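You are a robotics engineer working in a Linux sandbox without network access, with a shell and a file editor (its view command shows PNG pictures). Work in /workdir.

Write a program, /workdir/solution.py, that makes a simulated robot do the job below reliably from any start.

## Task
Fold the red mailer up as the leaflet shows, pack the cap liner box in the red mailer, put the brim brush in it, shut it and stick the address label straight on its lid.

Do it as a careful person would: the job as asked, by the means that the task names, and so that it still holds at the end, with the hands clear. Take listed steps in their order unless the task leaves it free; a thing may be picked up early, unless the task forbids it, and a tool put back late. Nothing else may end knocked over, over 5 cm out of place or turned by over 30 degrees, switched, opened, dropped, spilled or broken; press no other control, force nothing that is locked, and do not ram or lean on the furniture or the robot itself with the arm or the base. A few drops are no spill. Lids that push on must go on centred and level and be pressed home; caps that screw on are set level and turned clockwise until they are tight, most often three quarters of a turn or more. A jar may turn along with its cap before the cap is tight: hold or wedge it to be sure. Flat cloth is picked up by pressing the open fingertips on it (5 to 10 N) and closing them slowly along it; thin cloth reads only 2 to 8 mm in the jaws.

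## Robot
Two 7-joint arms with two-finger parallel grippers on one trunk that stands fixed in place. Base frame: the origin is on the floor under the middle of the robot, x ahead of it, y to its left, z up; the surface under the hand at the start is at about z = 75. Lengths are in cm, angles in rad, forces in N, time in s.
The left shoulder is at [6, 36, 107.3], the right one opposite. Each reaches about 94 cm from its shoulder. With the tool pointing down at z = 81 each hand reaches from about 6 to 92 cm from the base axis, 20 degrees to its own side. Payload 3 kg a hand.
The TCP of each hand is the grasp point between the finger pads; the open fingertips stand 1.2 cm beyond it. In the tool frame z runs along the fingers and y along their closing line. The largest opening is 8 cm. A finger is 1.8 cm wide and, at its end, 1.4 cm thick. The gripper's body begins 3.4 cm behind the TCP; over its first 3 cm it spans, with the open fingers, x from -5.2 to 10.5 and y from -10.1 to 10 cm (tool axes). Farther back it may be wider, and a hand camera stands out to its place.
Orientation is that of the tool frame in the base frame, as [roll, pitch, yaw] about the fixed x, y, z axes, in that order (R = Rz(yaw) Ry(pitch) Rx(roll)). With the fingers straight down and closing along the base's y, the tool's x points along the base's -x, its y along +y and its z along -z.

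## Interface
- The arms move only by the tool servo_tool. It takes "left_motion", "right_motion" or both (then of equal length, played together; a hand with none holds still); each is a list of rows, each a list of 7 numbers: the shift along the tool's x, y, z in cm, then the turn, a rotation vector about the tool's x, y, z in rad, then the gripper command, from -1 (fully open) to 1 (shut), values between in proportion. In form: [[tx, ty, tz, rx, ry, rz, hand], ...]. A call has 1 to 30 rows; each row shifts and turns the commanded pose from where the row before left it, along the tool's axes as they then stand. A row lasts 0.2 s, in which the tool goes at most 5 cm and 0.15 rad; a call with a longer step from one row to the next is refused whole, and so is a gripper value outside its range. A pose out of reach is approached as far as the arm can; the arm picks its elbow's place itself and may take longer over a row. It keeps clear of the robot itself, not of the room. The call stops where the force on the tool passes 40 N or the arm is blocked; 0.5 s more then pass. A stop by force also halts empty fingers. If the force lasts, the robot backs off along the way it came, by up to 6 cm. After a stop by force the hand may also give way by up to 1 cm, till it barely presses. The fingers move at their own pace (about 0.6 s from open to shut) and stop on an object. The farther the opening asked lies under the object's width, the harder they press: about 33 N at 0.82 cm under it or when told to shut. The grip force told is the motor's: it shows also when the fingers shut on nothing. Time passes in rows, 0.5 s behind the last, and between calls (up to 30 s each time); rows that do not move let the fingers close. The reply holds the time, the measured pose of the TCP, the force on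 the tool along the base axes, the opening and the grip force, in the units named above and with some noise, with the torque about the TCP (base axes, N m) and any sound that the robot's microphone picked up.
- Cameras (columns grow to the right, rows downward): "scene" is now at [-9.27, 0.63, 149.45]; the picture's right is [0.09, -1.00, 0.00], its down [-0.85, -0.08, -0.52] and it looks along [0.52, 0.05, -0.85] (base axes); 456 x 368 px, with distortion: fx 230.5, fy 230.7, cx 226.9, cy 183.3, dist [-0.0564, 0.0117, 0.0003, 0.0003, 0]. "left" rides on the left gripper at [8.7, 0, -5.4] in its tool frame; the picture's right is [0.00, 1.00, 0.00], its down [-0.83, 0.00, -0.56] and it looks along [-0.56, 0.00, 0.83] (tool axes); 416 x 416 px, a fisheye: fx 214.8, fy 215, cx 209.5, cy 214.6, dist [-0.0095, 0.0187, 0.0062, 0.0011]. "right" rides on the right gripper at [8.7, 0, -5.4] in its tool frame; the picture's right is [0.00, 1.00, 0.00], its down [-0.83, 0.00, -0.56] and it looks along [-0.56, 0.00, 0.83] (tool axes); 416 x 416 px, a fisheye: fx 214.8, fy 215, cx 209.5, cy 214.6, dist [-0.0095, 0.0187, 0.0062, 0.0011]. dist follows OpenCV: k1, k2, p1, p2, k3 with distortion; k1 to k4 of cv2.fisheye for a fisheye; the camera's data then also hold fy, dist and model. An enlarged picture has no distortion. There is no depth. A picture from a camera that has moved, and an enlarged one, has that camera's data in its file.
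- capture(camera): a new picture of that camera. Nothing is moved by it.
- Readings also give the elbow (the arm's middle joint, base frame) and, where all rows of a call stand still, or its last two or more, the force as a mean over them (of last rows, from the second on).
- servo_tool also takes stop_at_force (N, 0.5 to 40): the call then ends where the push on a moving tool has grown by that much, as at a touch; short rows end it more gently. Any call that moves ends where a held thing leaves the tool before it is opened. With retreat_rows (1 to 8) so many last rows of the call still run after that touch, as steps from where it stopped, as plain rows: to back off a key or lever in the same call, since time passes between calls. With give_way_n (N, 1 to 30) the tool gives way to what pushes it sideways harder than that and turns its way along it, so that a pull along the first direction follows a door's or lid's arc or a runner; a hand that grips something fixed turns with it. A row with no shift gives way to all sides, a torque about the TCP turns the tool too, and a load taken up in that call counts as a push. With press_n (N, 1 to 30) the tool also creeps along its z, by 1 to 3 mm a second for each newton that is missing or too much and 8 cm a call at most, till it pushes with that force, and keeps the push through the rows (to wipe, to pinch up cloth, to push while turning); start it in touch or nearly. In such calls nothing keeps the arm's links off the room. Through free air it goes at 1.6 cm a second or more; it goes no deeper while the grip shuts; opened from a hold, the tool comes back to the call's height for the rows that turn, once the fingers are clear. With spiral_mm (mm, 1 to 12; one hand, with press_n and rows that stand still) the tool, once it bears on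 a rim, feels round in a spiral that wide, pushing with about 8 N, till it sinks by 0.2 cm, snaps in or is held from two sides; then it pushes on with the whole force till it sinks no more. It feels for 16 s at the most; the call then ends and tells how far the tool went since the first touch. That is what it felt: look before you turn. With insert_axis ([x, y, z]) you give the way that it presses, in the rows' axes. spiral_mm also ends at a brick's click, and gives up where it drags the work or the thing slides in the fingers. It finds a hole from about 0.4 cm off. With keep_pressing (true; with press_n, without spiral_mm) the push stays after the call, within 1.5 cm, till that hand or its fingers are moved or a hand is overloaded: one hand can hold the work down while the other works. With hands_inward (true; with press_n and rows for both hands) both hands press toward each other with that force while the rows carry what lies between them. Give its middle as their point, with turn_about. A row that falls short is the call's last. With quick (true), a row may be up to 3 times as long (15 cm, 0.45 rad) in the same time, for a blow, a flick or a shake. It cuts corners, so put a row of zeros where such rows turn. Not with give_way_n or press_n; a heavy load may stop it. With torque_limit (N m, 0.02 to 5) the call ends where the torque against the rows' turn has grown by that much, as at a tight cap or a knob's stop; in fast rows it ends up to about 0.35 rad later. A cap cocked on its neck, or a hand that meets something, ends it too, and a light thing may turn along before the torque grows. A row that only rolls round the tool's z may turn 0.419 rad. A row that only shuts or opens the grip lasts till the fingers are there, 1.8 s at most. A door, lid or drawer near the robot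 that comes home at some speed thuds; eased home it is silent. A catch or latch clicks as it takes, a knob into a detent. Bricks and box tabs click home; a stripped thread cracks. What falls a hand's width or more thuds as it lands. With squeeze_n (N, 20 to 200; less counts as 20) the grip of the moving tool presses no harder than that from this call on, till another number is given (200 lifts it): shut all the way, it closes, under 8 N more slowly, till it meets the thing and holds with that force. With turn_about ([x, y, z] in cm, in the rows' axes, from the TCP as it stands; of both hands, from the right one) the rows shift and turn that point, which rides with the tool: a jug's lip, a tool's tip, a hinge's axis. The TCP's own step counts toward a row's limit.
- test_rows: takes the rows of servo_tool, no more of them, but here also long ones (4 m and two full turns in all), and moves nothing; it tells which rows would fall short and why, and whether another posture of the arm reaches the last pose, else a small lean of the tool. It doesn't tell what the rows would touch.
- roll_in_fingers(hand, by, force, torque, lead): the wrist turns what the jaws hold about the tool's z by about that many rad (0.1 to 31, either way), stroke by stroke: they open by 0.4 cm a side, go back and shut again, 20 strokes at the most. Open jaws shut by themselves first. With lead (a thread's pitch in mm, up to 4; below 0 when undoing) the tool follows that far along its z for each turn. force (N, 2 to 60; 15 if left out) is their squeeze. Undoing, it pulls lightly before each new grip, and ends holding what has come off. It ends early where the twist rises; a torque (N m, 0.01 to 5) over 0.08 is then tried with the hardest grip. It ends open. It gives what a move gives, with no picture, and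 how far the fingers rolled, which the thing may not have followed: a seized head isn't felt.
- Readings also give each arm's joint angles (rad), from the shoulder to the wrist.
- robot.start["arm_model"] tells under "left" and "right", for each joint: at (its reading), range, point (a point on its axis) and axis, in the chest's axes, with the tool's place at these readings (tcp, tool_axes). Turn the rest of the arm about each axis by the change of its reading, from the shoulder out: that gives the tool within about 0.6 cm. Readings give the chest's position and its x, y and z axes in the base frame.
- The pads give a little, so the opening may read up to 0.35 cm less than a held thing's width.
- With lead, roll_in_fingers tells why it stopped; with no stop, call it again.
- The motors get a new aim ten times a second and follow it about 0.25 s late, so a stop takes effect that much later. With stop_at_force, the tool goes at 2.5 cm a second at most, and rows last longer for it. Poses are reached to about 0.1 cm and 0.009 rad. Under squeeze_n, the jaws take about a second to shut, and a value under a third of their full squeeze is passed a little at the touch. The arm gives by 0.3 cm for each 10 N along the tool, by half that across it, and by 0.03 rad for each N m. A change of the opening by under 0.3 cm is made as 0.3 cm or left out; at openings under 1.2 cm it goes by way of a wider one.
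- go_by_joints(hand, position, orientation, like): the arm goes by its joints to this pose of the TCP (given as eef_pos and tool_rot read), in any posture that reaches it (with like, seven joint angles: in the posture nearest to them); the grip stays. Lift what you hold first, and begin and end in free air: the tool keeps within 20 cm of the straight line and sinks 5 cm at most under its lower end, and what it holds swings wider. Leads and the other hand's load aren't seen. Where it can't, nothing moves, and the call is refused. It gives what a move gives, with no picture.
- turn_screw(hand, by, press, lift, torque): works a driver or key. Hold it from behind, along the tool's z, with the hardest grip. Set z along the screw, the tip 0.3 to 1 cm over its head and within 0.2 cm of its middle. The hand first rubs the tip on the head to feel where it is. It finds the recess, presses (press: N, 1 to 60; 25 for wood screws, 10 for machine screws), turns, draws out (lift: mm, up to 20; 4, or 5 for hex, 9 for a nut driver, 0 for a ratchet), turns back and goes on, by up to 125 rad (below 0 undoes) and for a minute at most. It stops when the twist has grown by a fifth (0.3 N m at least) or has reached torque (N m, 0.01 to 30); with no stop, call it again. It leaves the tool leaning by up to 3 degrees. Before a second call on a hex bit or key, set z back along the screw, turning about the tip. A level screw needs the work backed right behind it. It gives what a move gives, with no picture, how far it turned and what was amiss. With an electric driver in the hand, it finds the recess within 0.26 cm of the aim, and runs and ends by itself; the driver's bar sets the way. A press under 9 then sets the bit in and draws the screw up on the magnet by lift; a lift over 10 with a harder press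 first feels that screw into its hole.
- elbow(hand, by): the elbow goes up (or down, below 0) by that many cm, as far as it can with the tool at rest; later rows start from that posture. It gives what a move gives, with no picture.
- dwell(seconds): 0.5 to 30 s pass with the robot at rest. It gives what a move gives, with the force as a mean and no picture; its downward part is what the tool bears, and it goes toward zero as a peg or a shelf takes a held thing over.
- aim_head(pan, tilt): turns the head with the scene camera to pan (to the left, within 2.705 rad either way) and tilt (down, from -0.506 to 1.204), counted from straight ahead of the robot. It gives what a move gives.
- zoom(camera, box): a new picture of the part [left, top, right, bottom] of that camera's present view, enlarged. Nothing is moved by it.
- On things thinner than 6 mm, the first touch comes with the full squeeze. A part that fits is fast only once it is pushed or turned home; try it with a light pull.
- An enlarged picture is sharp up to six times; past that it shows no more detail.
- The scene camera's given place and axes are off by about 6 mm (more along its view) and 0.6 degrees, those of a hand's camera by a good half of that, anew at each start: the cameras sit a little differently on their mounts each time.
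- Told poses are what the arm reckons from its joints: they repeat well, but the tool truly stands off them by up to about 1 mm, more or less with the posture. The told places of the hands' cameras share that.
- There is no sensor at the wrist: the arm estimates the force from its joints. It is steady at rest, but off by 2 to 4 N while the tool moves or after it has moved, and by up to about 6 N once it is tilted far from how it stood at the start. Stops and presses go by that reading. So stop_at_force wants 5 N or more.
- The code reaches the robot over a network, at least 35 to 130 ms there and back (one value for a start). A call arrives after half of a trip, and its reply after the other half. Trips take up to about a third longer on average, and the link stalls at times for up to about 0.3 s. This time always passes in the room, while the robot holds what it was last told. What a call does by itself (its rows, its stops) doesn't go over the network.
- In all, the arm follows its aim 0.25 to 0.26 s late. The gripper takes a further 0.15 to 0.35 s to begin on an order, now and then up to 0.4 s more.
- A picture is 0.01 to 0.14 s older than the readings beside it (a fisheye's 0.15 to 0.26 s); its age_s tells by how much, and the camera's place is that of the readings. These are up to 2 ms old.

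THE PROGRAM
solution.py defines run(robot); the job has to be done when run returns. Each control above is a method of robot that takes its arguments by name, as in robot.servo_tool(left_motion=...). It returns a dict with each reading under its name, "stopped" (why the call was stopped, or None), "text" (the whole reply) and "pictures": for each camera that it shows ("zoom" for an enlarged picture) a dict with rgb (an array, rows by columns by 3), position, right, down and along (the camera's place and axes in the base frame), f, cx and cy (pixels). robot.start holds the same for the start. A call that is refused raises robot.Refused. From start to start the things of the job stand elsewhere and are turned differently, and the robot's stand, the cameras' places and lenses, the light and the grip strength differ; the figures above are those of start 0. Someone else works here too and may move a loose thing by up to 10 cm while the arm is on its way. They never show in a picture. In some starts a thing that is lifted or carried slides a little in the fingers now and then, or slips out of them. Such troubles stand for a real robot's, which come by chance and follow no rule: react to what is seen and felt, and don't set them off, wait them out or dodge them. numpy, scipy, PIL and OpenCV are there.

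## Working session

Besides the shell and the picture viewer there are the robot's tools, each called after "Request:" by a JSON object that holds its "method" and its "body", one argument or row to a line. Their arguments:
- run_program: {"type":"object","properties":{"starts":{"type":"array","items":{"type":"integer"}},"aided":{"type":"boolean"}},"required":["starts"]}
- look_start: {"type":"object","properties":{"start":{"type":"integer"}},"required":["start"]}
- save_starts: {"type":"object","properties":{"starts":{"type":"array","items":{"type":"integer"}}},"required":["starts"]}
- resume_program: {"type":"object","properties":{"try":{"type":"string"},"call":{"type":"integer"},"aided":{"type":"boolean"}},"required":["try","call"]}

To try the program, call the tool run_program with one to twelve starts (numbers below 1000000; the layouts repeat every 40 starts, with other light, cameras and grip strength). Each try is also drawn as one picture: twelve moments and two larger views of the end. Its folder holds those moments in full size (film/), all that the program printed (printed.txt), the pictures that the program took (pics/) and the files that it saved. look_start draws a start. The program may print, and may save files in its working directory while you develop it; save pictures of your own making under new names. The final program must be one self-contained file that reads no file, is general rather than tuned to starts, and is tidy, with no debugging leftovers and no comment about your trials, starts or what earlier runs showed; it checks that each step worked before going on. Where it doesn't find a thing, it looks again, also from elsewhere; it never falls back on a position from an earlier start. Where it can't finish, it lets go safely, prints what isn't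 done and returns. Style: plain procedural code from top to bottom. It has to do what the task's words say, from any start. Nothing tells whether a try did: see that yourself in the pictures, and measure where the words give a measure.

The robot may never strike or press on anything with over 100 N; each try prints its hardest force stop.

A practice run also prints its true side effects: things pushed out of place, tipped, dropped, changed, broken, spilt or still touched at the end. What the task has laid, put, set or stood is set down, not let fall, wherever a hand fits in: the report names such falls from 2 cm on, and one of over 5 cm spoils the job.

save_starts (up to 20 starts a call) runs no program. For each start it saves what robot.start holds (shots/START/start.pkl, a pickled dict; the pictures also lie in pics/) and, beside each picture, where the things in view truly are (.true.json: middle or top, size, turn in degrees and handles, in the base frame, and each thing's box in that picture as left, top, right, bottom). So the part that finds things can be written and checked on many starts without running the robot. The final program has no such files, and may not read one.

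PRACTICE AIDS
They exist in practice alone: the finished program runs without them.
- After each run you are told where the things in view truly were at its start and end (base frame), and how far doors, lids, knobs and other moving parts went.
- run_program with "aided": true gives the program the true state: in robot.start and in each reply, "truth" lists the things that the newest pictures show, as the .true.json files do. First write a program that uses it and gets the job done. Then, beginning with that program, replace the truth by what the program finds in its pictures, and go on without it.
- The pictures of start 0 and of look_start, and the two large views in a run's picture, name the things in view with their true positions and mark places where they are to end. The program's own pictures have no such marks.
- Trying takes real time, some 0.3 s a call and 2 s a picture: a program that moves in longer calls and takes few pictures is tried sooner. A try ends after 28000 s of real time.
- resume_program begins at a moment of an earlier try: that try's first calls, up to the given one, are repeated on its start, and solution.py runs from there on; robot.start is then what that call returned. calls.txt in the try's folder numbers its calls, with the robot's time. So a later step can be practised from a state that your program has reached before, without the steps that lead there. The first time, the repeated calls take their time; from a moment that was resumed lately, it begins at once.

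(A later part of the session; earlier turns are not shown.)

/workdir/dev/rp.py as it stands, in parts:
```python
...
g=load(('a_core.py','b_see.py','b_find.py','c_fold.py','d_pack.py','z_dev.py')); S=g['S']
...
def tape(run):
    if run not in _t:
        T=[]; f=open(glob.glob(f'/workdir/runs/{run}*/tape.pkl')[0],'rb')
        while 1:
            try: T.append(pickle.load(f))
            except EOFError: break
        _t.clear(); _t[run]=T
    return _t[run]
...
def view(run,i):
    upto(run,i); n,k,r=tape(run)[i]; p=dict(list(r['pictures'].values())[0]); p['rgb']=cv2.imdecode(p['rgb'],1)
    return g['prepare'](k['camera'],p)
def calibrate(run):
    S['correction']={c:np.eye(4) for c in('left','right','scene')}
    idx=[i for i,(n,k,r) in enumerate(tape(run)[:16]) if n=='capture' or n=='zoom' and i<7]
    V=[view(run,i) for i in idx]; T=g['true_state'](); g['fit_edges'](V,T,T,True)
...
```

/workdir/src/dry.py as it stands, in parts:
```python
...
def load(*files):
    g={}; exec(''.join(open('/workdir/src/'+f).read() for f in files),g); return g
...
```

```bash
cd /workdir/src; cat d_pack.py
```

```text
# ---------------------------------------------------------------- packing

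GRASP = {"liner": (3.8, 21, 3.8), "brush": (0, 0, 2.45)}  # how far off its middle, the fingers' slant, their height at release


def hand_points(opening):
    """Points on the outside of a gripper and its camera, in the tool's frame."""
    points = [(x, y, z) for x in (-2.2, 0, 2.2) for y in np.linspace(-10.2, 10.2, 11) for z in (-3.5, -6, -9)]
    points += [(x, y, z) for x in (7.4, 9.4, 11.4) for y in (-2.1, 2.1) for z in (-4.6, -8.2)]
    points += [(-5.2, y, z) for y in (-1.6, 1.6) for z in (-5, -8.5)]
    points += [(x, s * (opening / 2 + y), z) for x in (-0.9, 0.9) for s in (-1, 1) for y, z in ((0, 1.2), (1.4, 1.2), (2.6, -2.4))]
    return np.array(points)


def obstacles(name):
    """The feeder with its bar and label, the mailer with its lid, the board and the brush, as (frame, size) blocks."""
    feeder, mailer = S["feeder"], S["mailer"]
    blocks = [(feeder @ pose([0, 4.0, -3.75]), (12, 11.8, 7.5)), (feeder @ pose([0, -1.5, -0.3]), (10.5, 0.9, 0.6)),
              (raised(feeder, -0.3), (6, 8.5, 1.2)),
              (mailer @ pose([0, 0, 3.2]), (17, 10.2, 6.4)), (mailer @ pose([0, 9.3, 12]), (15.6, 9, 12))]
    blocks += [(feeder @ pose([0, -5.5, -7.5]), (15, 33, 2))] * (not on_board(S[name]))
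    return blocks + [(raised(S["brush"], -S["size"]["brush"][2] / 2), S["size"]["brush"])] * (name == "liner")


def clearance(points, blocks):
    """How near the points get to any of the blocks; below 0 where they are inside."""
    nearest = np.inf
    for frame, size in blocks:
        outside = np.abs((points - frame[:3, 3]) @ frame[:3, :3]) - np.array(size) / 2
        deepest = outside.max(1).min()
        nearest = min(nearest, deepest if deepest < 0 else np.linalg.norm(outside.clip(0), axis=1).min())
    return nearest


def room(T, opening, blocks):
    """The clearance of a hand that comes in along its fingers to T."""
    points = apply(T, hand_points(opening))
    return clearance(np.vstack([points - distance * T[:3, 2] for distance in (0, 1, 2, 3.5, 5, 8, 12)]), blocks)


def strain(hand, T):
    """Grows as a pose gets out of easy reach, or turns the hand's camera away from the robot."""
    reach = np.linalg.norm(drawn_back(T, 20)[:2, 3] - SHOULDER[hand])
    natural = unit(T[:2, 0]) @ unit([-1, -SIGN[hand]])
    return 0.02 * reach + 0.5 * max(reach - 76, 33 - reach, 0) ** 2 + 10 * max(-0.1 - natural, 0)


def set_down(name, hand):
    """The hand's pose where it lets go of a thing in the mailer."""
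    s = SIGN[hand]
    return tool([s * GRASP[name][0], 0.35, GRASP[name][2]], [0, sind(7), -cosd(7)], [0, -s, 0])


def best_grasp(name, top):
    """For a thing whose top lies there: the merit, clearance, hand and pose of the grasp that keeps best clear of the rest."""
    _, width, height = S["size"][name]
    end, slant, _ = GRASP[name]
    blocks, plans = obstacles(name), []
    for flip, tilt in product((0, 180), (0, -5, 5, -10, 10)):
        lowest = (width / 2 + 2.35) * abs(sind(tilt)) + 0.9 * sind(slant)
        along, closing = np.array([[-sind(slant), 0, -cosd(slant)], [0, -1, 0]]) @ spin([1, 0, 0], tilt).T
        tips = [end, -0.05 * tilt, max(0.25 + lowest, 0.7 if name == "liner" else 0.35) - height]
        T = tool(tips, along, closing, top @ level(0, 0, flip, 0))
        clear = room(T, width + 2, blocks)
        for hand in HANDS:
            effort = max(strain(hand, T), strain(hand, set_down(name, hand)))
            plans.append((min(clear, 1.2) - 3 * max(0.1 - clear, 0) - 0.02 * abs(tilt) - effort, clear, hand, T))
    return max(plans, key=lambda plan: plan[0])


def free_slides(name):
    """The shifts that keep a thing on its own ground and clear of the rest, each with the merit of the grasp after it."""
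    top, size, slides = S[name], np.array(S["size"][name]), []
    outline = apply(top, size * np.array(list(product(np.linspace(-0.5, 0.5, 7), (-0.5, 0, 0.5), [-0.7]))))
    blocks = obstacles(name)
    least = min(clearance(outline, blocks), 0.8) - 0.1
    for x, y in product(range(-9, 10, 3), range(-9, 10)):
        shift = S["feeder"][:3, :2] @ [x, y]
        goal = pose(shift) @ top
        if (goal[0, 3] > min(S["edge"] + 5, top[0, 3] - 0.5) and on_board(pose(1.5 * unit(shift + 1e-6)) @ goal) == on_board(top)
                and clearance(np.vstack([outline + share * shift for share in (0.3, 0.6, 1)]), blocks) > least):
            slides.append((best_grasp(name, goal)[0] - 0.05 * np.hypot(x, y), shift))
    return sorted(slides, key=lambda slide: -slide[0])


def best_press(name, shift):
    """The merit, hand and pose with which the shut fingers, set on a thing's top, slide it best by shift."""
    blocks, plans = obstacles(name), []
    for hand, yaw, lean, side in product(HANDS, range(0, 360, 90), (-25, -10, 10, 25), (-1, 0, 1)):
        frame = S[name] @ level(0, side * (S["size"][name][1] / 2 - 1.4), yaw, 0)
        T = tool([-0.85 * np.sign(lean), 0, 0.85 * abs(sind(lean))], [-sind(lean), 0, -cosd(lean)], [0, -1, 0], frame)
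        clear = min(room(pose(share * shift) @ T, 0, blocks) for share in (0, 0.5, 1))
        plans.append((2 * min(clear, 0.8) - 0.2 * abs(side) - 0.005 * abs(lean) - strain(hand, T), hand, T))
    return max(plans, key=lambda plan: plan[0])


def drag(name):
    """Slides a thing under the fingertips to where there is room to grip it."""
    plans = [(merit, shift, *best_press(name, shift)) for merit, shift in free_slides(name)[:24]]
    check(plans, f"there is no room to take the {name}")
    _, shift, _, hand, T = max(plans, key=lambda plan: plan[0] + plan[2])
    say("press", name, fmt(shift), [(0, hand, round(min(room(pose(k * shift) @ T, 0, obstacles(name)) for k in (0, 0.5, 1)), 2))], fmt(T[:3, 2], 2))  #dev
    go(OTHER[hand], (aside(OTHER[hand]), 8))
    travel(hand, drawn_back(T, 12), 0, 0)
    go(hand, drawn_back(T, 1), step=2)
    bear_down(hand, T, 8)
    go(hand, pose(shift) @ aim(hand), step=0.5)
    go(hand, *[drawn_back(aim(hand), distance) for distance in (0.4, 0.9, 1.8, 12)], step=3)
    S[name] = pose(shift) @ S[name]


def plan_pick(name):
    """Finds a thing, makes room around it if need be, and returns the hand and the pose that take it."""
    for drags_left in (2, 1, 0):
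        view = seek(name)
        if name == "liner":
            find("brush", view, 12)
        merit, clear, hand, T = best_grasp(name, S[name])
        say("plan", name, round(merit, 2), hand, round(clear, 2))  #dev
        if clear > 0.1 and merit > -3.5 or not drags_left:
            return hand, T
        drag(name)


def pick(name, hand, T):
    """Takes a thing across its width, after a last look at it."""
    width = S["size"][name][1]
    go(OTHER[hand], (aside(OTHER[hand]), 8))
    travel(hand, drawn_back(T, 12), width + 2, 0)
    for distance in (12, 4):
        go(hand, drawn_back(T, distance), step=3)
        wait(0.5)
        check(still_there(name, hand_view(hand), if_unseen=distance < 5) or S["attempt"] > 2, f"the {name} has been moved")
    go(hand, T, step=1.2, stop_at_force=12, retries=0)
    go(hand, (raised(T, -0.1), width + 0.8), raised(T, -0.25))
    jaws(hand, 0, 6, squeeze_n=20)
    log("gripped", [hand])  #dev
    check(abs(S["width"][hand] - width) < 1.0, f"the {name} is not in the fingers")
    S["load"] = dict(name=name, hand=hand, way_back=[drawn_back(T, 11), T], opening=width + 2)


def place(name, hand):
    """Carries what the hand holds around the lid and over the mailer, wherever that is by then, and sets it down inside."""
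    def at(distance):
        return drawn_back(set_down(name, hand), distance)

    go(hand, drawn_back(aim(hand), 3), drawn_back(aim(hand), 11), step=2)
    x, y, _ = apply(np.linalg.inv(S["mailer"]), aim(hand)[:3, 3])
    if y > 0:
        travel(hand, shifted(at(9), [np.copysign(21, x) - SIGN[hand] * GRASP[name][0], 0, 0]), 0, 9 * (abs(x) < 20))
    for _ in range(3):
        check(np.linalg.norm(at(0)[:2, 3] - SHOULDER[hand]) < 80, "the mailer is out of reach")
        travel(hand, at(9), 0, 0)
        before = S["mailer"]
        look()
        check_load()
        if not moved_from(before, S["mailer"], 1.0, 5):
            break
    go(hand, at(8), at(1.2), step=1)
    S[name], S["load"] = S["mailer"], None
    with suppress(Setback):
        go(hand, at(0), step=0.4, stop_at_force=9, retries=0)
    log("down", [hand])  #dev
    jaws(hand, S["size"][name][1] + 0.6, 4, squeeze_n=200)
    go(hand, at(9), step=1.5)


def packed(name, hand):
    """Looks into the mailer for the liner box, or for the brush, whose dark bristles or yellow back show on it."""
    view = overlook(hand, S["mailer"][:3, 3], 24)
    T, score = max((match([view], lie, RED, raised(S["mailer"], CARD + 1.7), 3, 180) for lie in LIES["liner"]), key=lambda fit: fit[1])
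    spots = apply(T, [(x, y, 0) for x in np.linspace(-4.8, 4.8, 25) for y in np.linspace(-1.9, 1.9, 11)])
    top, around = sample(view["rgb"], project(view, spots)), view["rgb"][view["red"] + view["blind"] == 0]
    dark = np.mean(top[:, 2] < 0.55 * np.percentile(top[:, 2], 92))
    blueness = np.divide(*(np.median(colours[:, 2] / (colours[:, 0] + 1e-3)) for colours in (top, around)))
    say("  packed?", name, round(score, 2), dark.round(2), round(float(blueness), 2))  #dev
    return score > 0.6 if name == "liner" else dark > 0.36 or blueness < 0.67


def pack(name):
    bring(spot("erect"), 4, 15)
    if on_board(S[name]) or not packed(name, "left"):
        hand, T = plan_pick(name)
        pick(name, hand, T)
        place(name, hand)
        check(packed(name, hand), f"the {name} is not in the mailer")
    park(*HANDS)
    look()


# ---------------------------------------------------------------- the label

def nipping(frame, y, z, pitch=32):
    """Fingertips at (0, y, z) of frame, pointing along its y and down, one above the other."""
    return tool([0, y, z], [0, cosd(pitch), -sind(pitch)], [0, -sind(pitch), -cosd(pitch)], frame)


def facing_robot(T, height):
    """Straight down over the place of T, the camera toward the robot."""
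    return tool([*T[:2, 3], TABLE + height], DOWN, [0, 1, 0], np.eye(4))


def take_label(pitch=50):
    """Lifts the end that stands out from the feeder, pinches it and peels the label off."""
    def under(angle, opening):
        end = nipping(S["feeder"], -1.95 - 2.3 * cosd(angle), 2.3 * sind(angle), pitch)
        return end @ pose([0, -opening / 2, 1.36]), opening

    from_above = seek("label")
    before, above = S["feeder"], nipping(S["feeder"], -6, 11, pitch)
    go("right", (risen("right", 24), 4), facing_robot(above, 22))
    go_in_posture("right", above, ELBOW_OUT)
    go("right", above, nipping(S["feeder"], -4.5, 4, pitch))
    wait(0.5)
    check(find_label([from_above, hand_view("right")], 1.5, 0) and not moved_from(before, S["feeder"], 0.7, 4),
          "the feeder has been moved")
    go("right", nipping(S["feeder"], -4.5, -0.3, pitch), under(-10, 4), step=1)
    go("right", *[under(a, np.interp(a, [0, pitch], [4, 1.2])) for a in np.linspace(0, pitch, 5)], step=0.5)
    go("right", (under(pitch, 0)[0], 0), (under(pitch, 0)[0], 0))
    log("nipped", ["right"])  #dev
    go("right", *[nipping(S["feeder"], y, z, pitch) for y, z in ((-2.4, 1.4), (-2.2, 2.5), (-1.9, 4), (-1.9, 6))], step=0.6)
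    go("right", nipping(S["feeder"], -4, 14, pitch), step=2)
    log("peeled", ["right"])  #dev
    wait(0.5)
    check(not find_label([hand_view("right"), scene_view(before[:3, 3], 14)], 1.5, 0), "the label has stayed on the feeder")
    S["load"] = dict(name="label", hand="right", way_back=[facing_robot(above, 22), above, nipping(before, -2.4, 1.4, pitch)], opening=1.2)


def label_place():
    return S["mailer"] @ pose([2.7, 0, 6.4])


def dab(x, y, z):
    """The left hand's shut fingers, leaning away from the right hand, with their lowest edge at a point."""
    out = unit([-1, 1, 0])
    return tool([x, y, z + 0.41 + 0.035 * (y - 3)], -out * sind(28) - [0, 0, cosd(28)], [out[1], -out[0], 0])


def label_slide(height):
    """How the label, held at that height over its place, has slid in the fingers: a pose in the tool's frame."""
    travel("left", drawn_back(dab(0, 3, 12), 8), 8, 2)
    wait(0.5)
    corner = label_place() @ pose([0, 4.25, height], spin([1, 0, 0], -37)) @ pose([-1.5, -1.3, 0])
    view = hand_view("left")
    T, score = match([view], LABEL_CORNER, RED, corner, 2.5, 20)
    T = square_to_corner(view, T) if score > 0.6 else corner
    say("  slide", round(score, 2), fmt((np.linalg.inv(corner) @ T)[:2, 3], 2), round(yaw_of(np.linalg.inv(corner) @ T), 1))  #dev
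    if not moved_from(corner, T, 0.5, 3):
        return np.eye(4)
    return np.linalg.inv(aim("right")) @ T @ np.linalg.inv(corner) @ aim("right")


def lay_label():
    """Rolls the label onto the lid from its far end, pins it and lets go."""
    def laid(length):
        free = 7 - length
        slope = 32 + 5 * free / 7
        return nipping(label_place(), 4.25 - length - free * cosd(slope), free * sind(slope))

    for _ in range(3):
        move({"right": [raised(laid(0), 7)], "left": [parked("left")]}, step=3)
        before = S["mailer"]
        look()
        if not moved_from(before, S["mailer"], 1.0, 5):
            break
    go("right", raised(laid(0), 2.2), step=2)
    back = np.linalg.inv(label_slide(2.2))
    go("right", raised(laid(0), 2) @ back, *[laid(length) @ back for length in (0, 1.5, 3, 4.5)], step=0.4)
    S["load"] = None
    go("left", (drawn_back(dab(2.2, 3, 7.4), 3), 0), dab(2.2, 3, 7.4), step=2)
    go("left", dab(2.2, 3, 6.0), step=0.3)
    log("pin")  #dev
    held = aim("right")
    go("right", (shifted(held, [0, 0.3, 0.5]), 1.2))
    go("right", shifted(held, [0, -3.5, 0.5]), step=0.4)
    go("right", shifted(held, [8, -6, 8]))


def press_label():
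    travel("left", dab(2.7, 3.6, 7.2), 0, 0)
    for y in (3.6, 2.2, 0.8, -0.6, -2, -3.2):
        go("left", raised(aim("left"), 1.2), *[dab(2.7, y, z) for z in (7.2, 6.8, 6.55, 6.35, 6.2, 6.0)], step=1)
    lift_off("left", 6)
    park(*HANDS)


def label_on_lid():
    """Where the label lies relative to its place on the lid, or None."""
    views = look()
    T, score = match(views, LABEL, RED, raised(label_place(), 0.2), 4, 20)
    found("label", score, T)  #dev
    return np.linalg.inv(label_place()) @ T if score > 0.25 else None


def apply_label():
    if not loaded("right") and label_on_lid() is None:
        take_label()
    if loaded("right"):
        lay_label()
    press_label()
    error = label_on_lid()
    check(error is not None, "the label is not on the lid")
    if abs(yaw_of(error)) > 6 or abs(error[1, 3]) > 1.2:
        raise Unfinished("the label has gone on askew")


# ---------------------------------------------------------------- the job

def free_hand(hand, keep_label):
    """Lets go and draws the hand out along its fingers. What it carries goes back first."""
    S["aim"][hand] = S["at"][hand]
    opening = min(S["width"][hand] + 1.5, 8)
    if loaded(hand) and not (keep_label and S["load"]["name"] == "label"):
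        load, S["load"] = S["load"], None
        if S["width"][hand] > 1 or load["name"] == "label":
            go(hand, drawn_back(aim(hand), 6), step=2)
            travel(hand, load["way_back"][0], 0, 5)
            go(hand, *load["way_back"][1:], step=1.2)
            opening = load["opening"]
        else:
            S[load["name"]] = level(*aim(hand)[:2, 3], 0)
    jaws(hand, opening, 3, squeeze_n=200)
    go(hand, drawn_back(aim(hand), 7), step=1.5)


def clear_hands(keep_label):
    """Frees both hands, lifts them and unwinds the arms."""
    for action in (lambda hand: free_hand(hand, keep_label), lambda hand: go(hand, risen(hand, 30))):
        for hand in sorted(HANDS, key=lambda hand: S["opening"][hand] == 0):
            try:
                action(hand)
            except (Setback, S["robot"].Refused) as trouble:
                print(f"The {hand} hand is held up: {trouble}.")
    for hand in HANDS:
        T = aside(hand) if hand == "left" else within_reach(hand, tool([55, -30, TABLE + 32], DOWN, [0, 1, 0], np.eye(4)))
        go_in_posture(hand, facing_robot(T, 34), ELBOW_UP)


UPRIGHT = (76, 104)
STEPS = [  # what is to be done, how, and the range of angles in which it leaves hinges
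    ("stand the front and back walls upright", crease_walls, {"front": UPRIGHT, "back": UPRIGHT}),
    ("fold the right ears in", prepare_right, {"right front ear": (60, 110), "right back ear": (60, 110), "right outer": (12, 100)}),
    ("roll the left wall over its ears", erect_left, {"left outer": (82, 100), "left inner": (60, 120)}),
    ("roll the right wall over its ears", erect_right, {"right outer": (82, 100), "right inner": (60, 120), "right wing": UPRIGHT}),
    ("fold the lid's wings in", fold_left_wing, {"left wing": UPRIGHT}),
    ("crease the tuck flap", bend_lid_back, {"lid": (-80, -35), "tuck": (35, 80)}),
    ("pack the cap liner box", lambda: pack("liner"), {}),
    ("put the brim brush in", lambda: pack("brush"), {}),
    ("shut the mailer", shut_lid, {"lid": (77, 105)}),
    ("stick the label on", apply_label, {}),
]


def carry_out(what, step, result):
    """Does a step and checks it; after a setback, clears the hands, looks afresh and tries again."""
    for attempt in range(7):
        S["attempt"] = attempt
        try:
            if attempt or any(S["wound"].values()):
                clear_hands(keep_label=True)
                if attempt:
                    find_mailer()
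                park(*HANDS)
                look()
            say("==", what, attempt, S["last"]["time"])  #dev
            if not (result and folded(result)):
                step()
            check(folded(result), "the card has not stayed as it was folded")
            return
        except (Setback, S["robot"].Refused) as trouble:
            print(f"Setback in trying to {what}: {trouble}.")
            setback(trouble)  #dev
    raise Unfinished("too many setbacks")


def run(robot):
    S.update(robot=robot, at={}, force={}, width={}, elbow={}, wound={}, clicks=0, load=None, tipped=False,
             correction=dict.fromkeys((*HANDS, "scene"), np.eye(4)))
    read(robot.start)
    S.update(aim=dict(S["at"]), opening=dict(S["width"]))
    remaining = list(STEPS)
    try:
        survey()
        while remaining:
            carry_out(*remaining[0])
            remaining.pop(0)
        print("The mailer is folded, packed, shut and labelled.")
    except (Setback, Unfinished, robot.Refused) as trouble:
        clear_hands(keep_label=False)
        print(f"Stopped: {trouble}. Not done: {'; '.join(step[0] for step in remaining)}.")
        setback(trouble)  #dev
```

```bash
cd /workdir; ls runs/118_start238 | head -30; grep -n "packed?\|==\|Setback\|match\|found\|plan\|gripped\|down" runs/118_start238/log.txt | tail -80
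```

```text
calls.txt
film
film.png
log.txt
pics
printed.txt
solution.py
tape.pkl
track.txt
139:   match liner (10.5, 4.5, 1.7) 0.64 False
140:   match liner (10.5, 4.5, 1.7) 0.3 False
141:  found #488 liner q0.64 [0.07,-0.12,-1.00]-0.5
142:   match brush (9, 3.2, 1.8) 0.85 True
143:  found #488 brush q0.85 [0.56,-0.20,0.00]-179.5
144:plan liner -0.3 left 1.28
145:  found #493 liner q0.73 [0.12,0.08,-1.00]-1.5
146:  found #496 liner q0.73 [0.35,-0.16,-1.00]-3.5
147:[gripped] #499 L[21.2,11.3,0.8] f[-2,-1,-2] w4.46 d[0.01,-0.01]0.4 
149:[down] #508 L[-3.8,0.4,3.7] f[0,1,-1] w4.46 d[0.05,-0.08]0.3 
150:  packed? liner 0.87 0.14 0.81
152:== put the brim brush in 0 876.2
153:   match brush (9, 3.2, 1.8) 0.86 True
154:  found #523 brush q0.86 [0.28,-0.08,0.00]179.5
155:plan brush -0.15 right 4.07
156:  found #528 brush q0.85 [0.20,-0.08,0.00]-179.5
157:  found #531 brush q0.78 [0.64,-0.09,0.00]-179.0
158:[gripped] #534 R[35.1,-3.4,0.9] f[-0,1,-0] w3.13 d[0.00,-0.01]0.1 
164:== put the brim brush in 1 942.4
165:  packed? brush 0.87 0.14 0.81
166:   match brush (9, 3.2, 1.8) 0.36 False
167:   match brush (9, 3.2, 1.8) 0.25 False
168:   match brush (9, 1.8, 3.2) 0.17 False
169:  found #567 brush q0.36 [-9.47,-16.65,-2.70]11.0
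170:   match brush (9, 3.2, 1.8) 0.43 False
171:   match brush (9, 3.2, 1.8) 0.27 False
172:   match brush (9, 1.8, 3.2) 0.31 False
173:  found #571 brush q0.43 [-2.92,-26.98,-2.70]-2.0
174:   match brush (9, 3.2, 1.8) 0.39 False
175:   match brush (9, 3.2, 1.8) 0.25 False
176:   match brush (9, 1.8, 3.2) 0.33 False
177:  found #575 brush q0.39 [-6.37,-17.31,-2.70]38.5
178:   match brush (9, 3.2, 1.8) 0.56 False
179:   match brush (9, 3.2, 1.8) 0.7 False
180:   match brush (9, 1.8, 3.2) 0.71 False
181:  found #579 brush q0.71 [0.04,-0.09,-1.30]-1.5
182:plan brush -3.33 left -0.41
185:   match brush (9, 3.2, 1.8) 0.61 False
186:   match brush (9, 3.2, 1.8) 0.62 False
187:   match brush (9, 1.8, 3.2) 0.68 False
188:  found #589 brush q0.68 [0.16,0.12,0.00]0.5
189:plan brush -0.31 left 1.03
190:  found #594 brush q0.71 [0.08,0.20,0.00]0.5
191:  found #597 brush q0.68 [-0.12,0.24,0.00]1.0
192:[gripped] #600 L[23.8,-3.3,0.7] f[1,-0,-1] w1.8 d[0.02,-0.01]0.3 
194:[down] #608 L[0.1,0.3,2.7] f[1,-1,0] w1.8 d[0.10,-0.02]0.1 
195:  packed? brush 0.79 0.34 0.74
200:== put the brim brush in 2 1091.2
201:  packed? brush 0.79 0.32 0.74
202:   match brush (9, 3.2, 1.8) 0.33 False
203:   match brush (9, 3.2, 1.8) 0.17 False
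204:   match brush (9, 1.8, 3.2) 0.2 False
205:  found #640 brush q0.33 [9.89,-13.13,-3.40]-4.1
206:   match brush (9, 3.2, 1.8) 0.36 False
207:   match brush (9, 3.2, 1.8) 0.18 False
208:   match brush (9, 1.8, 3.2) 0.31 False
209:  found #644 brush q0.36 [10.73,-26.30,-3.40]-62.6
210:   match brush (9, 3.2, 1.8) 0.34 False
211:   match brush (9, 3.2, 1.8) 0.25 False
212:   match brush (9, 1.8, 3.2) 0.32 False
213:  found #648 brush q0.34 [11.73,-0.70,-3.40]-79.1
214:   match brush (9, 3.2, 1.8) 0.27 False
215:   match brush (9, 3.2, 1.8) 0.69 False
216:   match brush (9, 1.8, 3.2) 0.42 False
217:  found #652 brush q0.69 [50.50,16.44,-3.40]-152.1
218:plan brush -0.25 right 1.35
219:  found #657 brush q0.66 [50.00,16.09,-3.40]-156.1
220:  found #660 brush q0.76 [47.35,14.87,-3.40]-158.6
225:== put the brim brush in 3 1182.8
226:  packed? brush 0.79 0.34 0.74
227:   match brush (9, 3.2, 1.8) 0.3 False
228:   match brush (9, 3.2, 1.8) 0.74 False
229:   match brush (9, 1.8, 3.2) 0.49 False
230:  found #686 brush q0.74 [58.73,20.21,-3.40]-153.1
231:plan brush -0.15 right 9.05
232:  found #691 brush q0.72 [57.57,19.57,-3.40]-153.1
233:  found #694 brush q0.64 [54.86,17.93,-3.40]-160.1
234:[gripped] #697 R[58.4,20.7,0.1] f[-1,-1,1] w3.21 d[0.02,-0.06]0.1 
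237:[down] #706 R[-0.2,0.5,3.9] f[-2,-1,0] w3.19 d[-0.08,0.06]0.2 
238:  packed? brush 0.51 0.7 0.41
```

```bash
cd /workdir; cat dev/induce2.py; cat dev/rp.py; cat src/z_dev.py
```

```text
_latch, _place, ONCE = latch_side, place, set()
def latch_side(hand):
    if hand not in ONCE:
        ONCE.add(hand); raise Setback("induced")
    _latch(hand)
def place(name, hand):
    if name in ONCE: return _place(name, hand)
    ONCE.add(name)
    rng = np.random.default_rng(int(abs(S["board"]) * 1000) + len(ONCE))
    go(hand, drawn_back(aim(hand), 3), drawn_back(aim(hand), 6), step=2)
    D = level(*S[name][:2, 3], 0, 0)
    shift = S["feeder"][:3, :2] @ [-rng.uniform(7, 10.5), rng.uniform(-1, 2)]
    if shift[1] < 0: shift = -shift
    go(hand, pose(shift) @ D @ level(0, 0, rng.uniform(-25, 25), 0) @ np.linalg.inv(D) @ aim(hand), step=2)
    load, S["load"] = S["load"], None
    jaws(hand, 8, 4); go(hand, raised(aim(hand), 10)); jaws(hand, 0, 4)
    travel(hand, drawn_back(set_down(name, hand), 12), 0, 8); S["load"] = load; wait(1)
    D = np.linalg.inv(S["feeder"]) @ true_thing(name); say("DROPPED", name, fmt(D[:3, 3]), round(yaw_of(D)), TRUTH[NAMES[name]].get("tilt"))
    check_load()
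del STEPS[-2:]
"""views from a tape, with the calibration of that run"""
from vt import *
import time
g=load(('a_core.py','b_see.py','b_find.py','c_fold.py','d_pack.py','z_dev.py')); S=g['S']
_t={}
def tape(run):
    if run not in _t:
        T=[]; f=open(glob.glob(f'/workdir/runs/{run}*/tape.pkl')[0],'rb')
        while 1:
            try: T.append(pickle.load(f))
            except EOFError: break
        _t.clear(); _t[run]=T
    return _t[run]
def upto(run,i):
    g['TRUTH'].clear()
    for n,k,r in tape(run)[:i+1]:
        g['take_truth'](r)
        if 'left_eef_pos' in r: last=r
    S.update(at={},force={},width={},elbow={},wound={},clicks=0); g['read'](last)
def view(run,i):
    upto(run,i); n,k,r=tape(run)[i]; p=dict(list(r['pictures'].values())[0]); p['rgb']=cv2.imdecode(p['rgb'],1)
    return g['prepare'](k['camera'],p)
def calibrate(run):
    S['correction']={c:np.eye(4) for c in('left','right','scene')}
    idx=[i for i,(n,k,r) in enumerate(tape(run)[:16]) if n=='capture' or n=='zoom' and i<7]
    V=[view(run,i) for i in idx]; T=g['true_state'](); g['fit_edges'](V,T,T,True)
def ortho(v,F,half,cell):
    a=np.arange(-half,half,cell); Y,X=np.meshgrid(-a,a,indexing='ij')
    px=g['project'](v,g['apply'](F,np.stack([X,Y,0*X],-1))); im=g['sample'](v['rgb'],px); b=g['sample'](v['blind'],px,1)
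    im=(255*(im/255.)**.55).astype(np.uint8); im[b>.5]//=3
    return im


# ---------------------------------------------------------------- development only
import pickle
SHORT = {"front wall": "front", "back wall": "back", "lid": "lid", "tuck flap": "tuck"}
for _h in HANDS:
    SHORT.update({f"{_h} lid wing": _h + " wing", f"{_h} front ear": _h + " front ear", f"{_h} back ear": _h + " back ear",
                  f"{_h} outer wall": _h + " outer", f"{_h} wall top": _h + " top", f"{_h} inner wall": _h + " inner"})
ABB = {"front": "F", "back": "B", "lid": "lid", "tuck": "tuck"}
for _h in HANDS:
    ABB.update({f"{_h} {a}": _h[0].upper() + b for a, b in (("wing", "w"), ("front ear", "f"), ("back ear", "b"), ("outer", "o"), ("top", "t"), ("inner", "i"))})
NAMES = {"liner": "cap liner box", "brush": "brim brush", "label": "address label"}
TRUTH = {}


def say(*a):
    with open("log.txt", "a") as f: print(*a, file=f)


def fmt(v, n=1):
    return "[" + ",".join(f"{x:.{n}f}" for x in np.ravel(v)) + "]"


def take_truth(r):
    for t in r.get("truth") or []: TRUTH[t["name"]] = t


def true_folds():
    return {v: TRUTH["red mailer " + k]["now"] for k, v in SHORT.items() if "red mailer " + k in TRUTH}


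def true_mailer():
    m = TRUTH["red mailer"]
    return level(*m["centre"][:2], m["yaw"])


def true_thing(k):
    t = TRUTH[NAMES[k]]
    return level(*t["centre"][:2], t["yaw"], np.mean(t["foot_top_z"]) if k == "label" else t["foot_top_z"][1])


def heard(r):
    take_truth(r)
    for line in r["text"].split("\n"):
        if "click" in line or "thud" in line or "crack" in line: say("  >>", S["call"], line[:80])
    for k in r:
        if k.startswith(("left hand", "right hand")): say("  !!", S["call"], k, r[k][:110])
    if r["stopped"]: say("  STOP", S["call"], r["stopped"][:110])
    with open("track.txt", "a") as f:
        print(r["time"], *[x for h in HANDS for x in r[h + "_joint angles"]], file=f)


def log(tag, hands=HANDS):
    r = S["last"]; take_truth(r); Fi = np.linalg.inv(S["mailer"])
    s = f"[{tag}] #{S.get('call')} "
    for h in hands:
        s += f"{h[0].upper()}{fmt((Fi @ S['at'][h] @ [0, 0, 1.2, 1])[:3])} f{fmt(Fi[:3, :3] @ S['force'][h], 0)} w{S['width'][h]} "
    if "red mailer" in TRUTH:
        D = Fi @ true_mailer(); m = TRUTH["red mailer"]
        s += f"d{fmt(D[:2, 3], 2)}{yaw_of(D):.1f} " + (f"tilt{m['tilt']} " if (m.get("tilt") or 0) > 1 else "")
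        now = true_folds(); old = S.setdefault("logged", {})
            if abs(v - old.get(k, 0)) > 1.5: s += f"{ABB[k]}={v:.0f} "; old[k] = v
    say(s)


def true_state():
    f = dict.fromkeys(HINGES, 0); f.update(true_folds()); M = true_mailer()
    return np.r_[M[:2, 3], yaw_of(M), [f[k] for k in HINGES]]


def seen(views, state, share):
    take_truth(S["last"]); old = S.setdefault("logged", {}); s = f"  look #{S.get('call')} q{share:.2f} "
    now = dict(zip(HINGES, state[3:]))
    if "red mailer" in TRUTH:
        d = state - true_state(); d[2] = (d[2] + 180) % 360 - 180; now = true_folds(); err = dict(zip(HINGES, d[3:]))
        s += f"e{fmt(d[:2], 1)}{d[2]:.0f} "
    else:
        err = dict.fromkeys(HINGES, 0); s += fmt(state[:3], 1) + " "
        bad = abs(err[k]) > (4 if k in ("back", "lid") else 15 if k.endswith(("top", "inner")) else 8)
        if abs(v - old.get(k, 0)) > 4 or bad: s += f"{ABB[k]}={v:.0f}" + (f"({err[k]:+.0f}) " if bad else " "); old[k] = v
    say(s)


def found(name, score, T):
    s = f"  found #{S.get('call')} {name} q{score:.2f} "
    if T is not None:
        D = np.linalg.inv(true_thing(name)) @ T if NAMES[name] in TRUTH else T
        s += f"{fmt(D[:3, 3], 2)}{yaw_of(D):.1f}"
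    say(s)


def setback(trouble):
    import traceback
    say(f"SETBACK #{S.get('call')}", str(trouble)[:90], " < ".join(f"{f.name}:{f.lineno}" for f in traceback.extract_tb(trouble.__traceback__)[::-1][1:5]))
    if "red mailer" in TRUTH: log("state")


class Tape:
    """records the replies; replays those of an earlier try up to the resumed call"""
    def __init__(s, robot, path=None, upto=0):
        s.robot, s.Refused, s.old, s.n, s.upto = robot, robot.Refused, [], 0, upto
        if path:
            import glob
            with open(glob.glob(f"/workdir/runs/{path}*/tape.pkl")[0], "rb") as f:
                for _ in range(upto + 1): s.old.append(pickle.load(f))
        s.out = open("tape.pkl", "wb")
        s.start = s.pass_on("start", {}, lambda: robot.start)

    def pass_on(s, name, kw, call):
        if s.old:
            was, _, reply = s.old.pop(0)
            assert was == name, (s.n, was, name)
            for p in (reply.get("pictures") or {}).values(): p["rgb"] = cv2.imdecode(p["rgb"], 1)
            if not s.old: say("--- resumed")
        else:
            reply = call()
        take_truth(reply)
        copy = dict(reply); copy["pictures"] = {k: dict(p, rgb=cv2.imencode(".png", p["rgb"])[1]) for k, p in (reply.get("pictures") or {}).items()}
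        pickle.dump((name, kw, copy), s.out); s.out.flush(); S["call"] = s.n; s.n += 1
        return reply

    def __getattr__(s, name):
        return lambda **kw: s.pass_on(name, kw, lambda: getattr(s.robot, name)(**kw))


REPLAY = (None, 0)
_run = run


def run(robot):
    _run(Tape(robot, *REPLAY))
    if "red mailer" in TRUTH:
        for k in NAMES:
            D = np.linalg.inv(true_mailer()) @ true_thing(k); say("END", k, fmt(D[:3, 3], 2), round(yaw_of(D), 1))
        say("END", " ".join(f"{ABB[k]}={v:.0f}" for k, v in true_folds().items()))
```

```bash
cd /workdir; sed -n 176,245p runs/118_start238/log.txt; sed -n 605,616p runs/118_start238/calls.txt | cut -c1-150; cat dev/un.py; ls dev/t240*; ls /tmp/*.pkl
```

```text
   match brush (9, 1.8, 3.2) 0.33 False
  found #575 brush q0.39 [-6.37,-17.31,-2.70]38.5
   match brush (9, 3.2, 1.8) 0.56 False
   match brush (9, 3.2, 1.8) 0.7 False
   match brush (9, 1.8, 3.2) 0.71 False
  found #579 brush q0.71 [0.04,-0.09,-1.30]-1.5
plan brush -3.33 left -0.41
press brush [-0.9,3.0,0.0] [(0, 'right', np.float64(1.58))] [0.20,0.37,-0.91]
[hold] #583 R[25.4,-2.0,4.2] f[3,-1,19] w0.0 d[0.02,-0.01]0.3 
   match brush (9, 3.2, 1.8) 0.61 False
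   match brush (9, 3.2, 1.8) 0.62 False
   match brush (9, 1.8, 3.2) 0.68 False
  found #589 brush q0.68 [0.16,0.12,0.00]0.5
plan brush -0.31 left 1.03
  found #594 brush q0.71 [0.08,0.20,0.00]0.5
  found #597 brush q0.68 [-0.12,0.24,0.00]1.0
[gripped] #600 L[23.8,-3.3,0.7] f[1,-0,-1] w1.8 d[0.02,-0.01]0.3 
  look #606 q0.94 e[0.1,0.1]-0 Lb=89(-9) Rb=89(-8) 
[down] #608 L[0.1,0.3,2.7] f[1,-1,0] w1.8 d[0.10,-0.02]0.1 
  packed? brush 0.79 0.34 0.74
SETBACK #614 the brush is not in the mailer pack:1738 < <lambda>:1900 < carry_out:1919
[state] #614 L[5.0,-0.1,24.1] f[0,-0,-2] w8.0 R[69.2,-8.4,28.1] f[-1,-0,-0] w8.0 d[0.10,-0.02]0.1 
  look #627 q0.98 e[-0.1,0.0]-0 Lf=89(-8) Lb=89(-9) Rb=89(-9) 
  look #632 q0.96 e[-0.0,0.0]-0 Lf=89(-10) Lb=89(-8) Rb=89(-9) 
== put the brim brush in 2 1091.2
  packed? brush 0.79 0.32 0.74
   match brush (9, 3.2, 1.8) 0.33 False
   match brush (9, 3.2, 1.8) 0.17 False
   match brush (9, 1.8, 3.2) 0.2 False
  found #640 brush q0.33 [9.89,-13.13,-3.40]-4.1
   match brush (9, 3.2, 1.8) 0.36 False
   match brush (9, 3.2, 1.8) 0.18 False
   match brush (9, 1.8, 3.2) 0.31 False
  found #644 brush q0.36 [10.73,-26.30,-3.40]-62.6
   match brush (9, 3.2, 1.8) 0.34 False
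   match brush (9, 3.2, 1.8) 0.25 False
   match brush (9, 1.8, 3.2) 0.32 False
  found #648 brush q0.34 [11.73,-0.70,-3.40]-79.1
   match brush (9, 3.2, 1.8) 0.27 False
   match brush (9, 3.2, 1.8) 0.69 False
   match brush (9, 1.8, 3.2) 0.42 False
  found #652 brush q0.69 [50.50,16.44,-3.40]-152.1
plan brush -0.25 right 1.35
  found #657 brush q0.66 [50.00,16.09,-3.40]-156.1
  found #660 brush q0.76 [47.35,14.87,-3.40]-158.6
SETBACK #660 the brush has been moved pick:1685 < pack:1736 < <lambda>:1900 < carry_out:1919
[state] #660 L[-31.0,-3.6,26.0] f[1,1,-1] w8.0 R[50.4,16.7,4.5] f[-0,0,-1] w5.21 d[0.02,0.01]0.4 
  look #673 q0.98 e[-0.1,0.0]-0 Lf=89(-9) Lb=89(-8) Rb=89(-9) 
  look #678 q0.96 e[0.1,0.0]-0 Lf=89(-10) Lb=89(-9) Rb=89(-8) 
== put the brim brush in 3 1182.8
  packed? brush 0.79 0.34 0.74
   match brush (9, 3.2, 1.8) 0.3 False
   match brush (9, 3.2, 1.8) 0.74 False
   match brush (9, 1.8, 3.2) 0.49 False
  found #686 brush q0.74 [58.73,20.21,-3.40]-153.1
plan brush -0.15 right 9.05
  found #691 brush q0.72 [57.57,19.57,-3.40]-153.1
  found #694 brush q0.64 [54.86,17.93,-3.40]-160.1
[gripped] #697 R[58.4,20.7,0.1] f[-1,-1,1] w3.21 d[0.02,-0.06]0.1 
  look #704 q0.93 e[-0.1,-0.1]-0 Lf=89(-12) Lb=89(-11) Rb=89(-9) 
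  STOP 706 stopped in row 3 (right hand): the force on the tool changed by as much as was asked; the commanded pose now l
[down] #706 R[-0.2,0.5,3.9] f[-2,-1,0] w3.19 d[-0.08,0.06]0.2 
  packed? brush 0.51 0.7 0.41
  look #717 q0.87 e[0.1,0.0]-0 Lf=89(-9) Lb=89(-9) Rb=89(-9) 
END liner [-0.37,1.81,2.00] 6.0
END brush [-0.54,3.21,3.80] -0.0
END label [35.78,15.48,8.30] -3.0
END F=90 B=89 lid=-55 tuck=52 Lw=91 Lf=89 Lb=89 Lo=90 Lt=87 Li=93 Rw=92 Rf=89 Rb=89 Ro=90 Rt=83 Ri=96
605 1053.0 s capture
606 1053.0 s zoom
607 1055.8 s servo_tool
608 1057.0 s servo_tool
609 1058.6 s servo_tool
610 1060.3 s servo_tool
611 1061.1 s servo_tool
612 1062.9 s servo_tool
613 1064.0 s dwell
614 1064.1 s capture
615 1066.3 s servo_tool
616 1067.8 s servo_tool
"""views of an unaided run, from its saved pictures"""
from rp import *
import json
CAM=g['pose']([8.7,0,-5.4],np.array([[0,1,0],[-.828,0,-.561],[-.561,0,.828]]).T)
def pic(f):
    p=json.load(open(f+'.json')); p['rgb']=cv2.imread(f+'.png')[...,::-1].copy(); return p
def fr(p): return g['pose'](p['position'],np.column_stack([p[k] for k in('right','down','along')]))
def triples(run):
    fs=sorted(f[:-5] for f in glob.glob(f'/workdir/runs/{run}/pics/*.json'))
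    return [fs[i:i+3] for i in range(3,len(fs)-2) if fs[i].endswith('left') and fs[i+1].endswith('right') and fs[i+2].endswith('zoom')]
def tri(t,width=(8,8)):
    P=[pic(f) for f in t]; at={h:fr(p)@np.linalg.inv(CAM) for h,p in zip(('left','right'),P)}
    S.update(at=at,width=dict(zip(at,width)),elbow={h:np.array([12,33*(1 if h=='left' else -1),139.]) for h in at})
    return [g['prepare'](c,p) for c,p in zip(('left','right','scene'),P)]
def draw(V,state,size=400):
    out=[]
    for v in V:
        im=((v['rgb']/np.percentile(v['rgb'],97)).clip(0,1)**.7*255).astype(np.uint8); im[v['blind']>0]//=2
        k=2; im=cv2.resize(im,None,fx=k,fy=k)
        for _,pts,_ in g['faces'](v,g['panel_frames'](*g['unpack'](state))):
            cv2.polylines(im,[np.int32(k*g['project'](v,pts).clip(-999,999))],True,(0,255,0),1)
        out.append(cv2.resize(im,(size,size),interpolation=cv2.INTER_AREA))
    return np.hstack(out)
dev/t240.py
dev/t240b.py
dev/t240c.py
dev/t240d.py
dev/t240e.py
/tmp/packed.pkl
/tmp/set1.pkl
/tmp/wu.pkl
```

```bash
cd /workdir/dev; cat > t238.py <<'E'
from rp import *
run='118_start238'
calibrate(run)
ims=[]
for i in (614,636,652,686):
    T=tape(run)
    while T[i][0]!='capture': i-=1
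    v=view(run,i); im=((v['rgb']/np.percentile(v['rgb'],98)).clip(0,1)**.7*255).astype(np.uint8)
    ims.append(im); print(i, g['TRUTH'].keys() if i==652 else '')
    if i>640: print(g['TRUTH'].get('cap brush'))
im=np.hstack(ims); cv2.imwrite('t.png',im[...,::-1])
E
python t238.py | cut -c1-900; cat t240e.py; grep -n "packed.pkl" *.py
```

```text
614 
636 
652 dict_keys(['red mailer', 'cap liner box', 'red mailer inside', 'brim brush', 'address label', 'red mailer left outer wall', 'red mailer left wall top', 'red mailer left inner wall', 'red mailer left back ear', 'red mailer left front ear', 'red mailer back wall', 'red mailer left lid wing', 'red mailer front wall', 'red mailer lid', 'parcel board', 'label feeder', 'red mailer right inner wall', 'red mailer right wall top', 'red mailer right outer wall', 'red mailer right front ear', 'red mailer right back ear', 'red mailer right lid wing', 'box lid', 'baseball cap', 'red mailer tuck flap', 'cap brush'])
{'name': 'cap brush', 'centre': [70.9, -37.8, 76.6], 'size': [17.5, 3.8, 3.2], 'yaw': -62.0, 'tilt': 0, 'foot_top_z': [75.0, 78.2]}
686 
{'name': 'cap brush', 'centre': [70.9, -37.8, 76.6], 'size': [17.5, 3.8, 3.2], 'yaw': -62.0, 'tilt': 0, 'foot_top_z': [75.0, 78.2]}
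from un import *
S['tipped']=False; calibrate('111_start240')
T={int(t[0][-8:-5]):t for t in triples('110_start240')}
H=g['HINGES']
fold=dict.fromkeys(H,0.); fold.update({'front':90,'back':89,'left front ear':89,'left back ear':89,'left outer':90,'left top':90,'left inner':90,'right front ear':80,'right back ear':82,'right outer':26})
exp=np.r_[50.6,19.45,-90,[fold[h] for h in H]]
def show(n,st,sh,V,e): print(n,st[:3].round(2),round(sh,2),'misfit',round(g['misfit'](V,st,e),1),{g['ABB'][h]:round(a) for h,a,b in zip(H,st[3:],e[3:]) if abs(a-b)>4})
ims=[]
for n,w in((267,8),(273,6),(279,.28)):
    V=tri(T[n],(w,8)); g['weigh_pixels'](V,exp); print('--',n)
    st,sh=g['fit_edges'](V,exp,exp); show('direct',st,sh,V,exp)
    d=g['descend'](V,exp,exp); show('desc0',d,0,V,exp); st2,sh2=g['fit_edges'](V,d,exp); show('desc',st2,sh2,V,exp)
    if n==279:
        b,sb=g['best_fit'](V,[exp,d],exp)
        f=g['search_folds'](V,b,exp); st3,sh3=g['fit_edges'](V,f,exp); show('folds',st3,sh3,V,exp)
        p=g['search_pose'](V,exp,13.5,32); show('pose0',p,0,V,exp); p=g['descend'](V,p,exp); st4,sh4=g['fit_edges'](V,p,exp); show('pose',st4,sh4,V,exp)
        ims=[draw(V,st3,560),draw(V,st4,560)]
    else: exp=st
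cv2.imwrite('v.png',np.vstack(ims)[...,::-1])
```

View /workdir/dev/t.png

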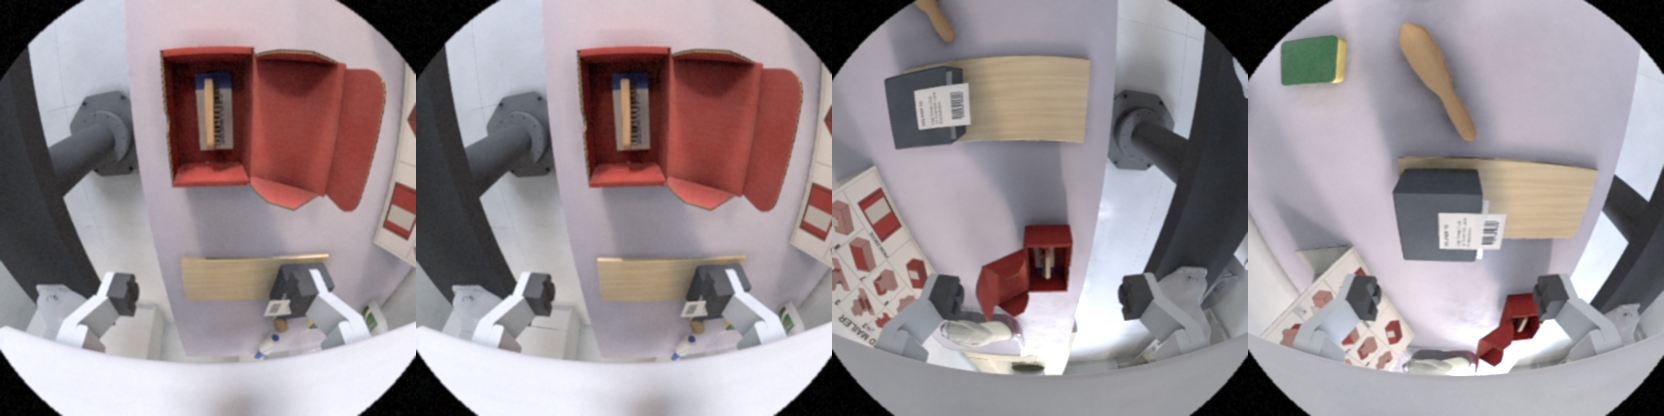

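```bash
cd /workdir; ls shots | wc -l; python - <<'E'
import json,glob,numpy as np,collections
D=collections.defaultdict(list)
for s in range(40):
    fs=glob.glob(f'shots/{s}/pics/*.true.json'); T={}
    for f in fs:
        j=json.load(open(f))
        for t in (j if isinstance(j,list) else j.get('things',j.get('truth',[]))): T[t['name']]=t
    if 'parcel board' not in T: print(s,'noboard',len(fs)); continue
    b=T['parcel board']; 
    for n,t in T.items():
        if n.startswith('red mailer '): continue
        D[n].append((np.array(t['centre'][:2])-b['centre'][:2],t.get('size')))
for n,v in D.items():
    a=np.array([x[0] for x in v]); print(f'{n:22s}',len(v),'x',a[:,0].min().round(),a[:,0].max().round(),'y',a[:,1].min().round(),a[:,1].max().round(),v[0][1])
print(np.array([x[0] for x in D['cap brush']]).round().tolist())
E
python - <<'E'
import pickle
for n in('packed','set1','wu'):
    P=pickle.load(open(f'/tmp/{n}.pkl','rb')); print(n,type(P),len(P)); x=P[0]; print([type(a).__name__ if not isinstance(a,(str,int,float,tuple)) else a for a in x] if not isinstance(x,dict) else x.keys())
E
cat dev/t240d.py; ls -t dev | head -30
```

```text
40
0 noboard 3
1 noboard 3
4 noboard 3
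11 noboard 3
17 noboard 3
20 noboard 3
22 noboard 3
33 noboard 3
37 noboard 3
red mailer             31 x -13.0 8.0 y 28.0 42.0 [16.6, 9.8, 0.3]
cap liner box          31 x -6.0 6.0 y -2.0 6.0 [10.5, 4.5, 1.7]
brim brush             31 x -13.0 13.0 y -4.0 13.0 [9.0, 3.2, 1.8]
address label          31 x -6.0 6.0 y -6.0 2.0 [6.0, 8.5, 0.0]
parcel board           31 x 0.0 0.0 y 0.0 0.0 [15.0, 33.0, 0.8]
cap brush              10 x 7.0 10.0 y -26.0 -19.0 [17.5, 3.8, 3.2]
label feeder           24 x -10.0 10.0 y -10.0 2.0 [12.0, 11.8, 7.5]
lint roller roll       1 x 8.0 8.0 y -40.0 -40.0 None
sponge                 1 x 25.0 25.0 y -27.0 -27.0 None
[[8.0, -24.0], [7.0, -22.0], [8.0, -25.0], [10.0, -24.0], [9.0, -23.0], [9.0, -26.0], [7.0, -21.0], [10.0, -21.0], [7.0, -20.0], [10.0, -19.0]]
packed <class 'list'> 52
['090_start41', 323, 'bool', 'float32', 'ndarray', 'ndarray']
set1 <class 'list'> 362
dict_keys(['run', 'i', 'v', 'feeder', 'mailer', 'things'])
wu <class 'list'> 32
dict_keys(['run', 'i', 'v', 'B', 'tilt', 'feeder', 'mailer', 'ang', 'dist'])
from t240 import *
import sys
g['say']=lambda *a:None
A=pickle.load(open('/tmp/set1.pkl','rb'))
def inside(o,n): return (np.abs(g['apply'](np.linalg.inv(o['mailer']),o['things'][n][0][:3,3])[:2])<(8,5)).all()
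def f32(o): return dict(o['v'],**{k:o['v'][k].astype(np.float32) for k in('rgb','red','blind')})
H0=g['HUES'].copy()
n=sys.argv[1]
def vis(o):
    B,tilt,fresh=o['things'][n]; v=o['v']; d=B[:3,3]-v['frame'][:3,3]
    return fresh and not inside(o,n) and tilt<10 and B[2,3]<78 and np.hypot(*d[:2])<14
Pos=[o for o in A if vis(o)]; Neg=[o for o in A if inside(o,n)][::7]
print(len(Pos),len(Neg))
for light in(1,.5,.3):
    g['HUES']=H0*np.float32([light,1,1]); P=[];E=[];Q=[]
    for o in Pos:
        S['feeder']=o['feeder']; v=f32(o); B=o['things'][n][0]
        T,s=g['match']([g['without_neighbours'](v)],g['LIES'][n][0],g['bare_ground'](v),B,1,10); P.append(s); D=np.linalg.inv(B)@T; E.append([*D[:2,3],g['yaw_of'](D)])
    for o in Neg:
        S['feeder']=o['feeder']; v=f32(o); c=v['frame'][:3,3]
        Q.append([g['match']([g['without_neighbours'](v)],lie,g['bare_ground'](v),g['level'](c[0],c[1],0,75.4+lie[0][2]),12,180)[1] for lie in g['LIES'][n]])
    print(n,light,'pos',np.sort(np.round(P,2))[:8],np.median(P).round(2),'err',np.mean(E,0).round(2),np.std(E,0).round(2),np.abs(E).max(0).round(2),'neg',np.sort(np.round(Q,2),0)[::-1][:4].T.tolist(),flush=True)
t.png
t238.py
induce2.py
v.png
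mid.py
corr240.pkl
t240e.py
un.py
t240d.py
t240c.py
t240b.py
set1.py
bak17
t240.py
final3.py
e18.py
ls5.py
ls3.py
e17.py
o.png
ls4.py
sheet.png
sheet2.py
sheet.py
bak16
final2.py
wu2.py
wu.py
t2.py
induce.py
```

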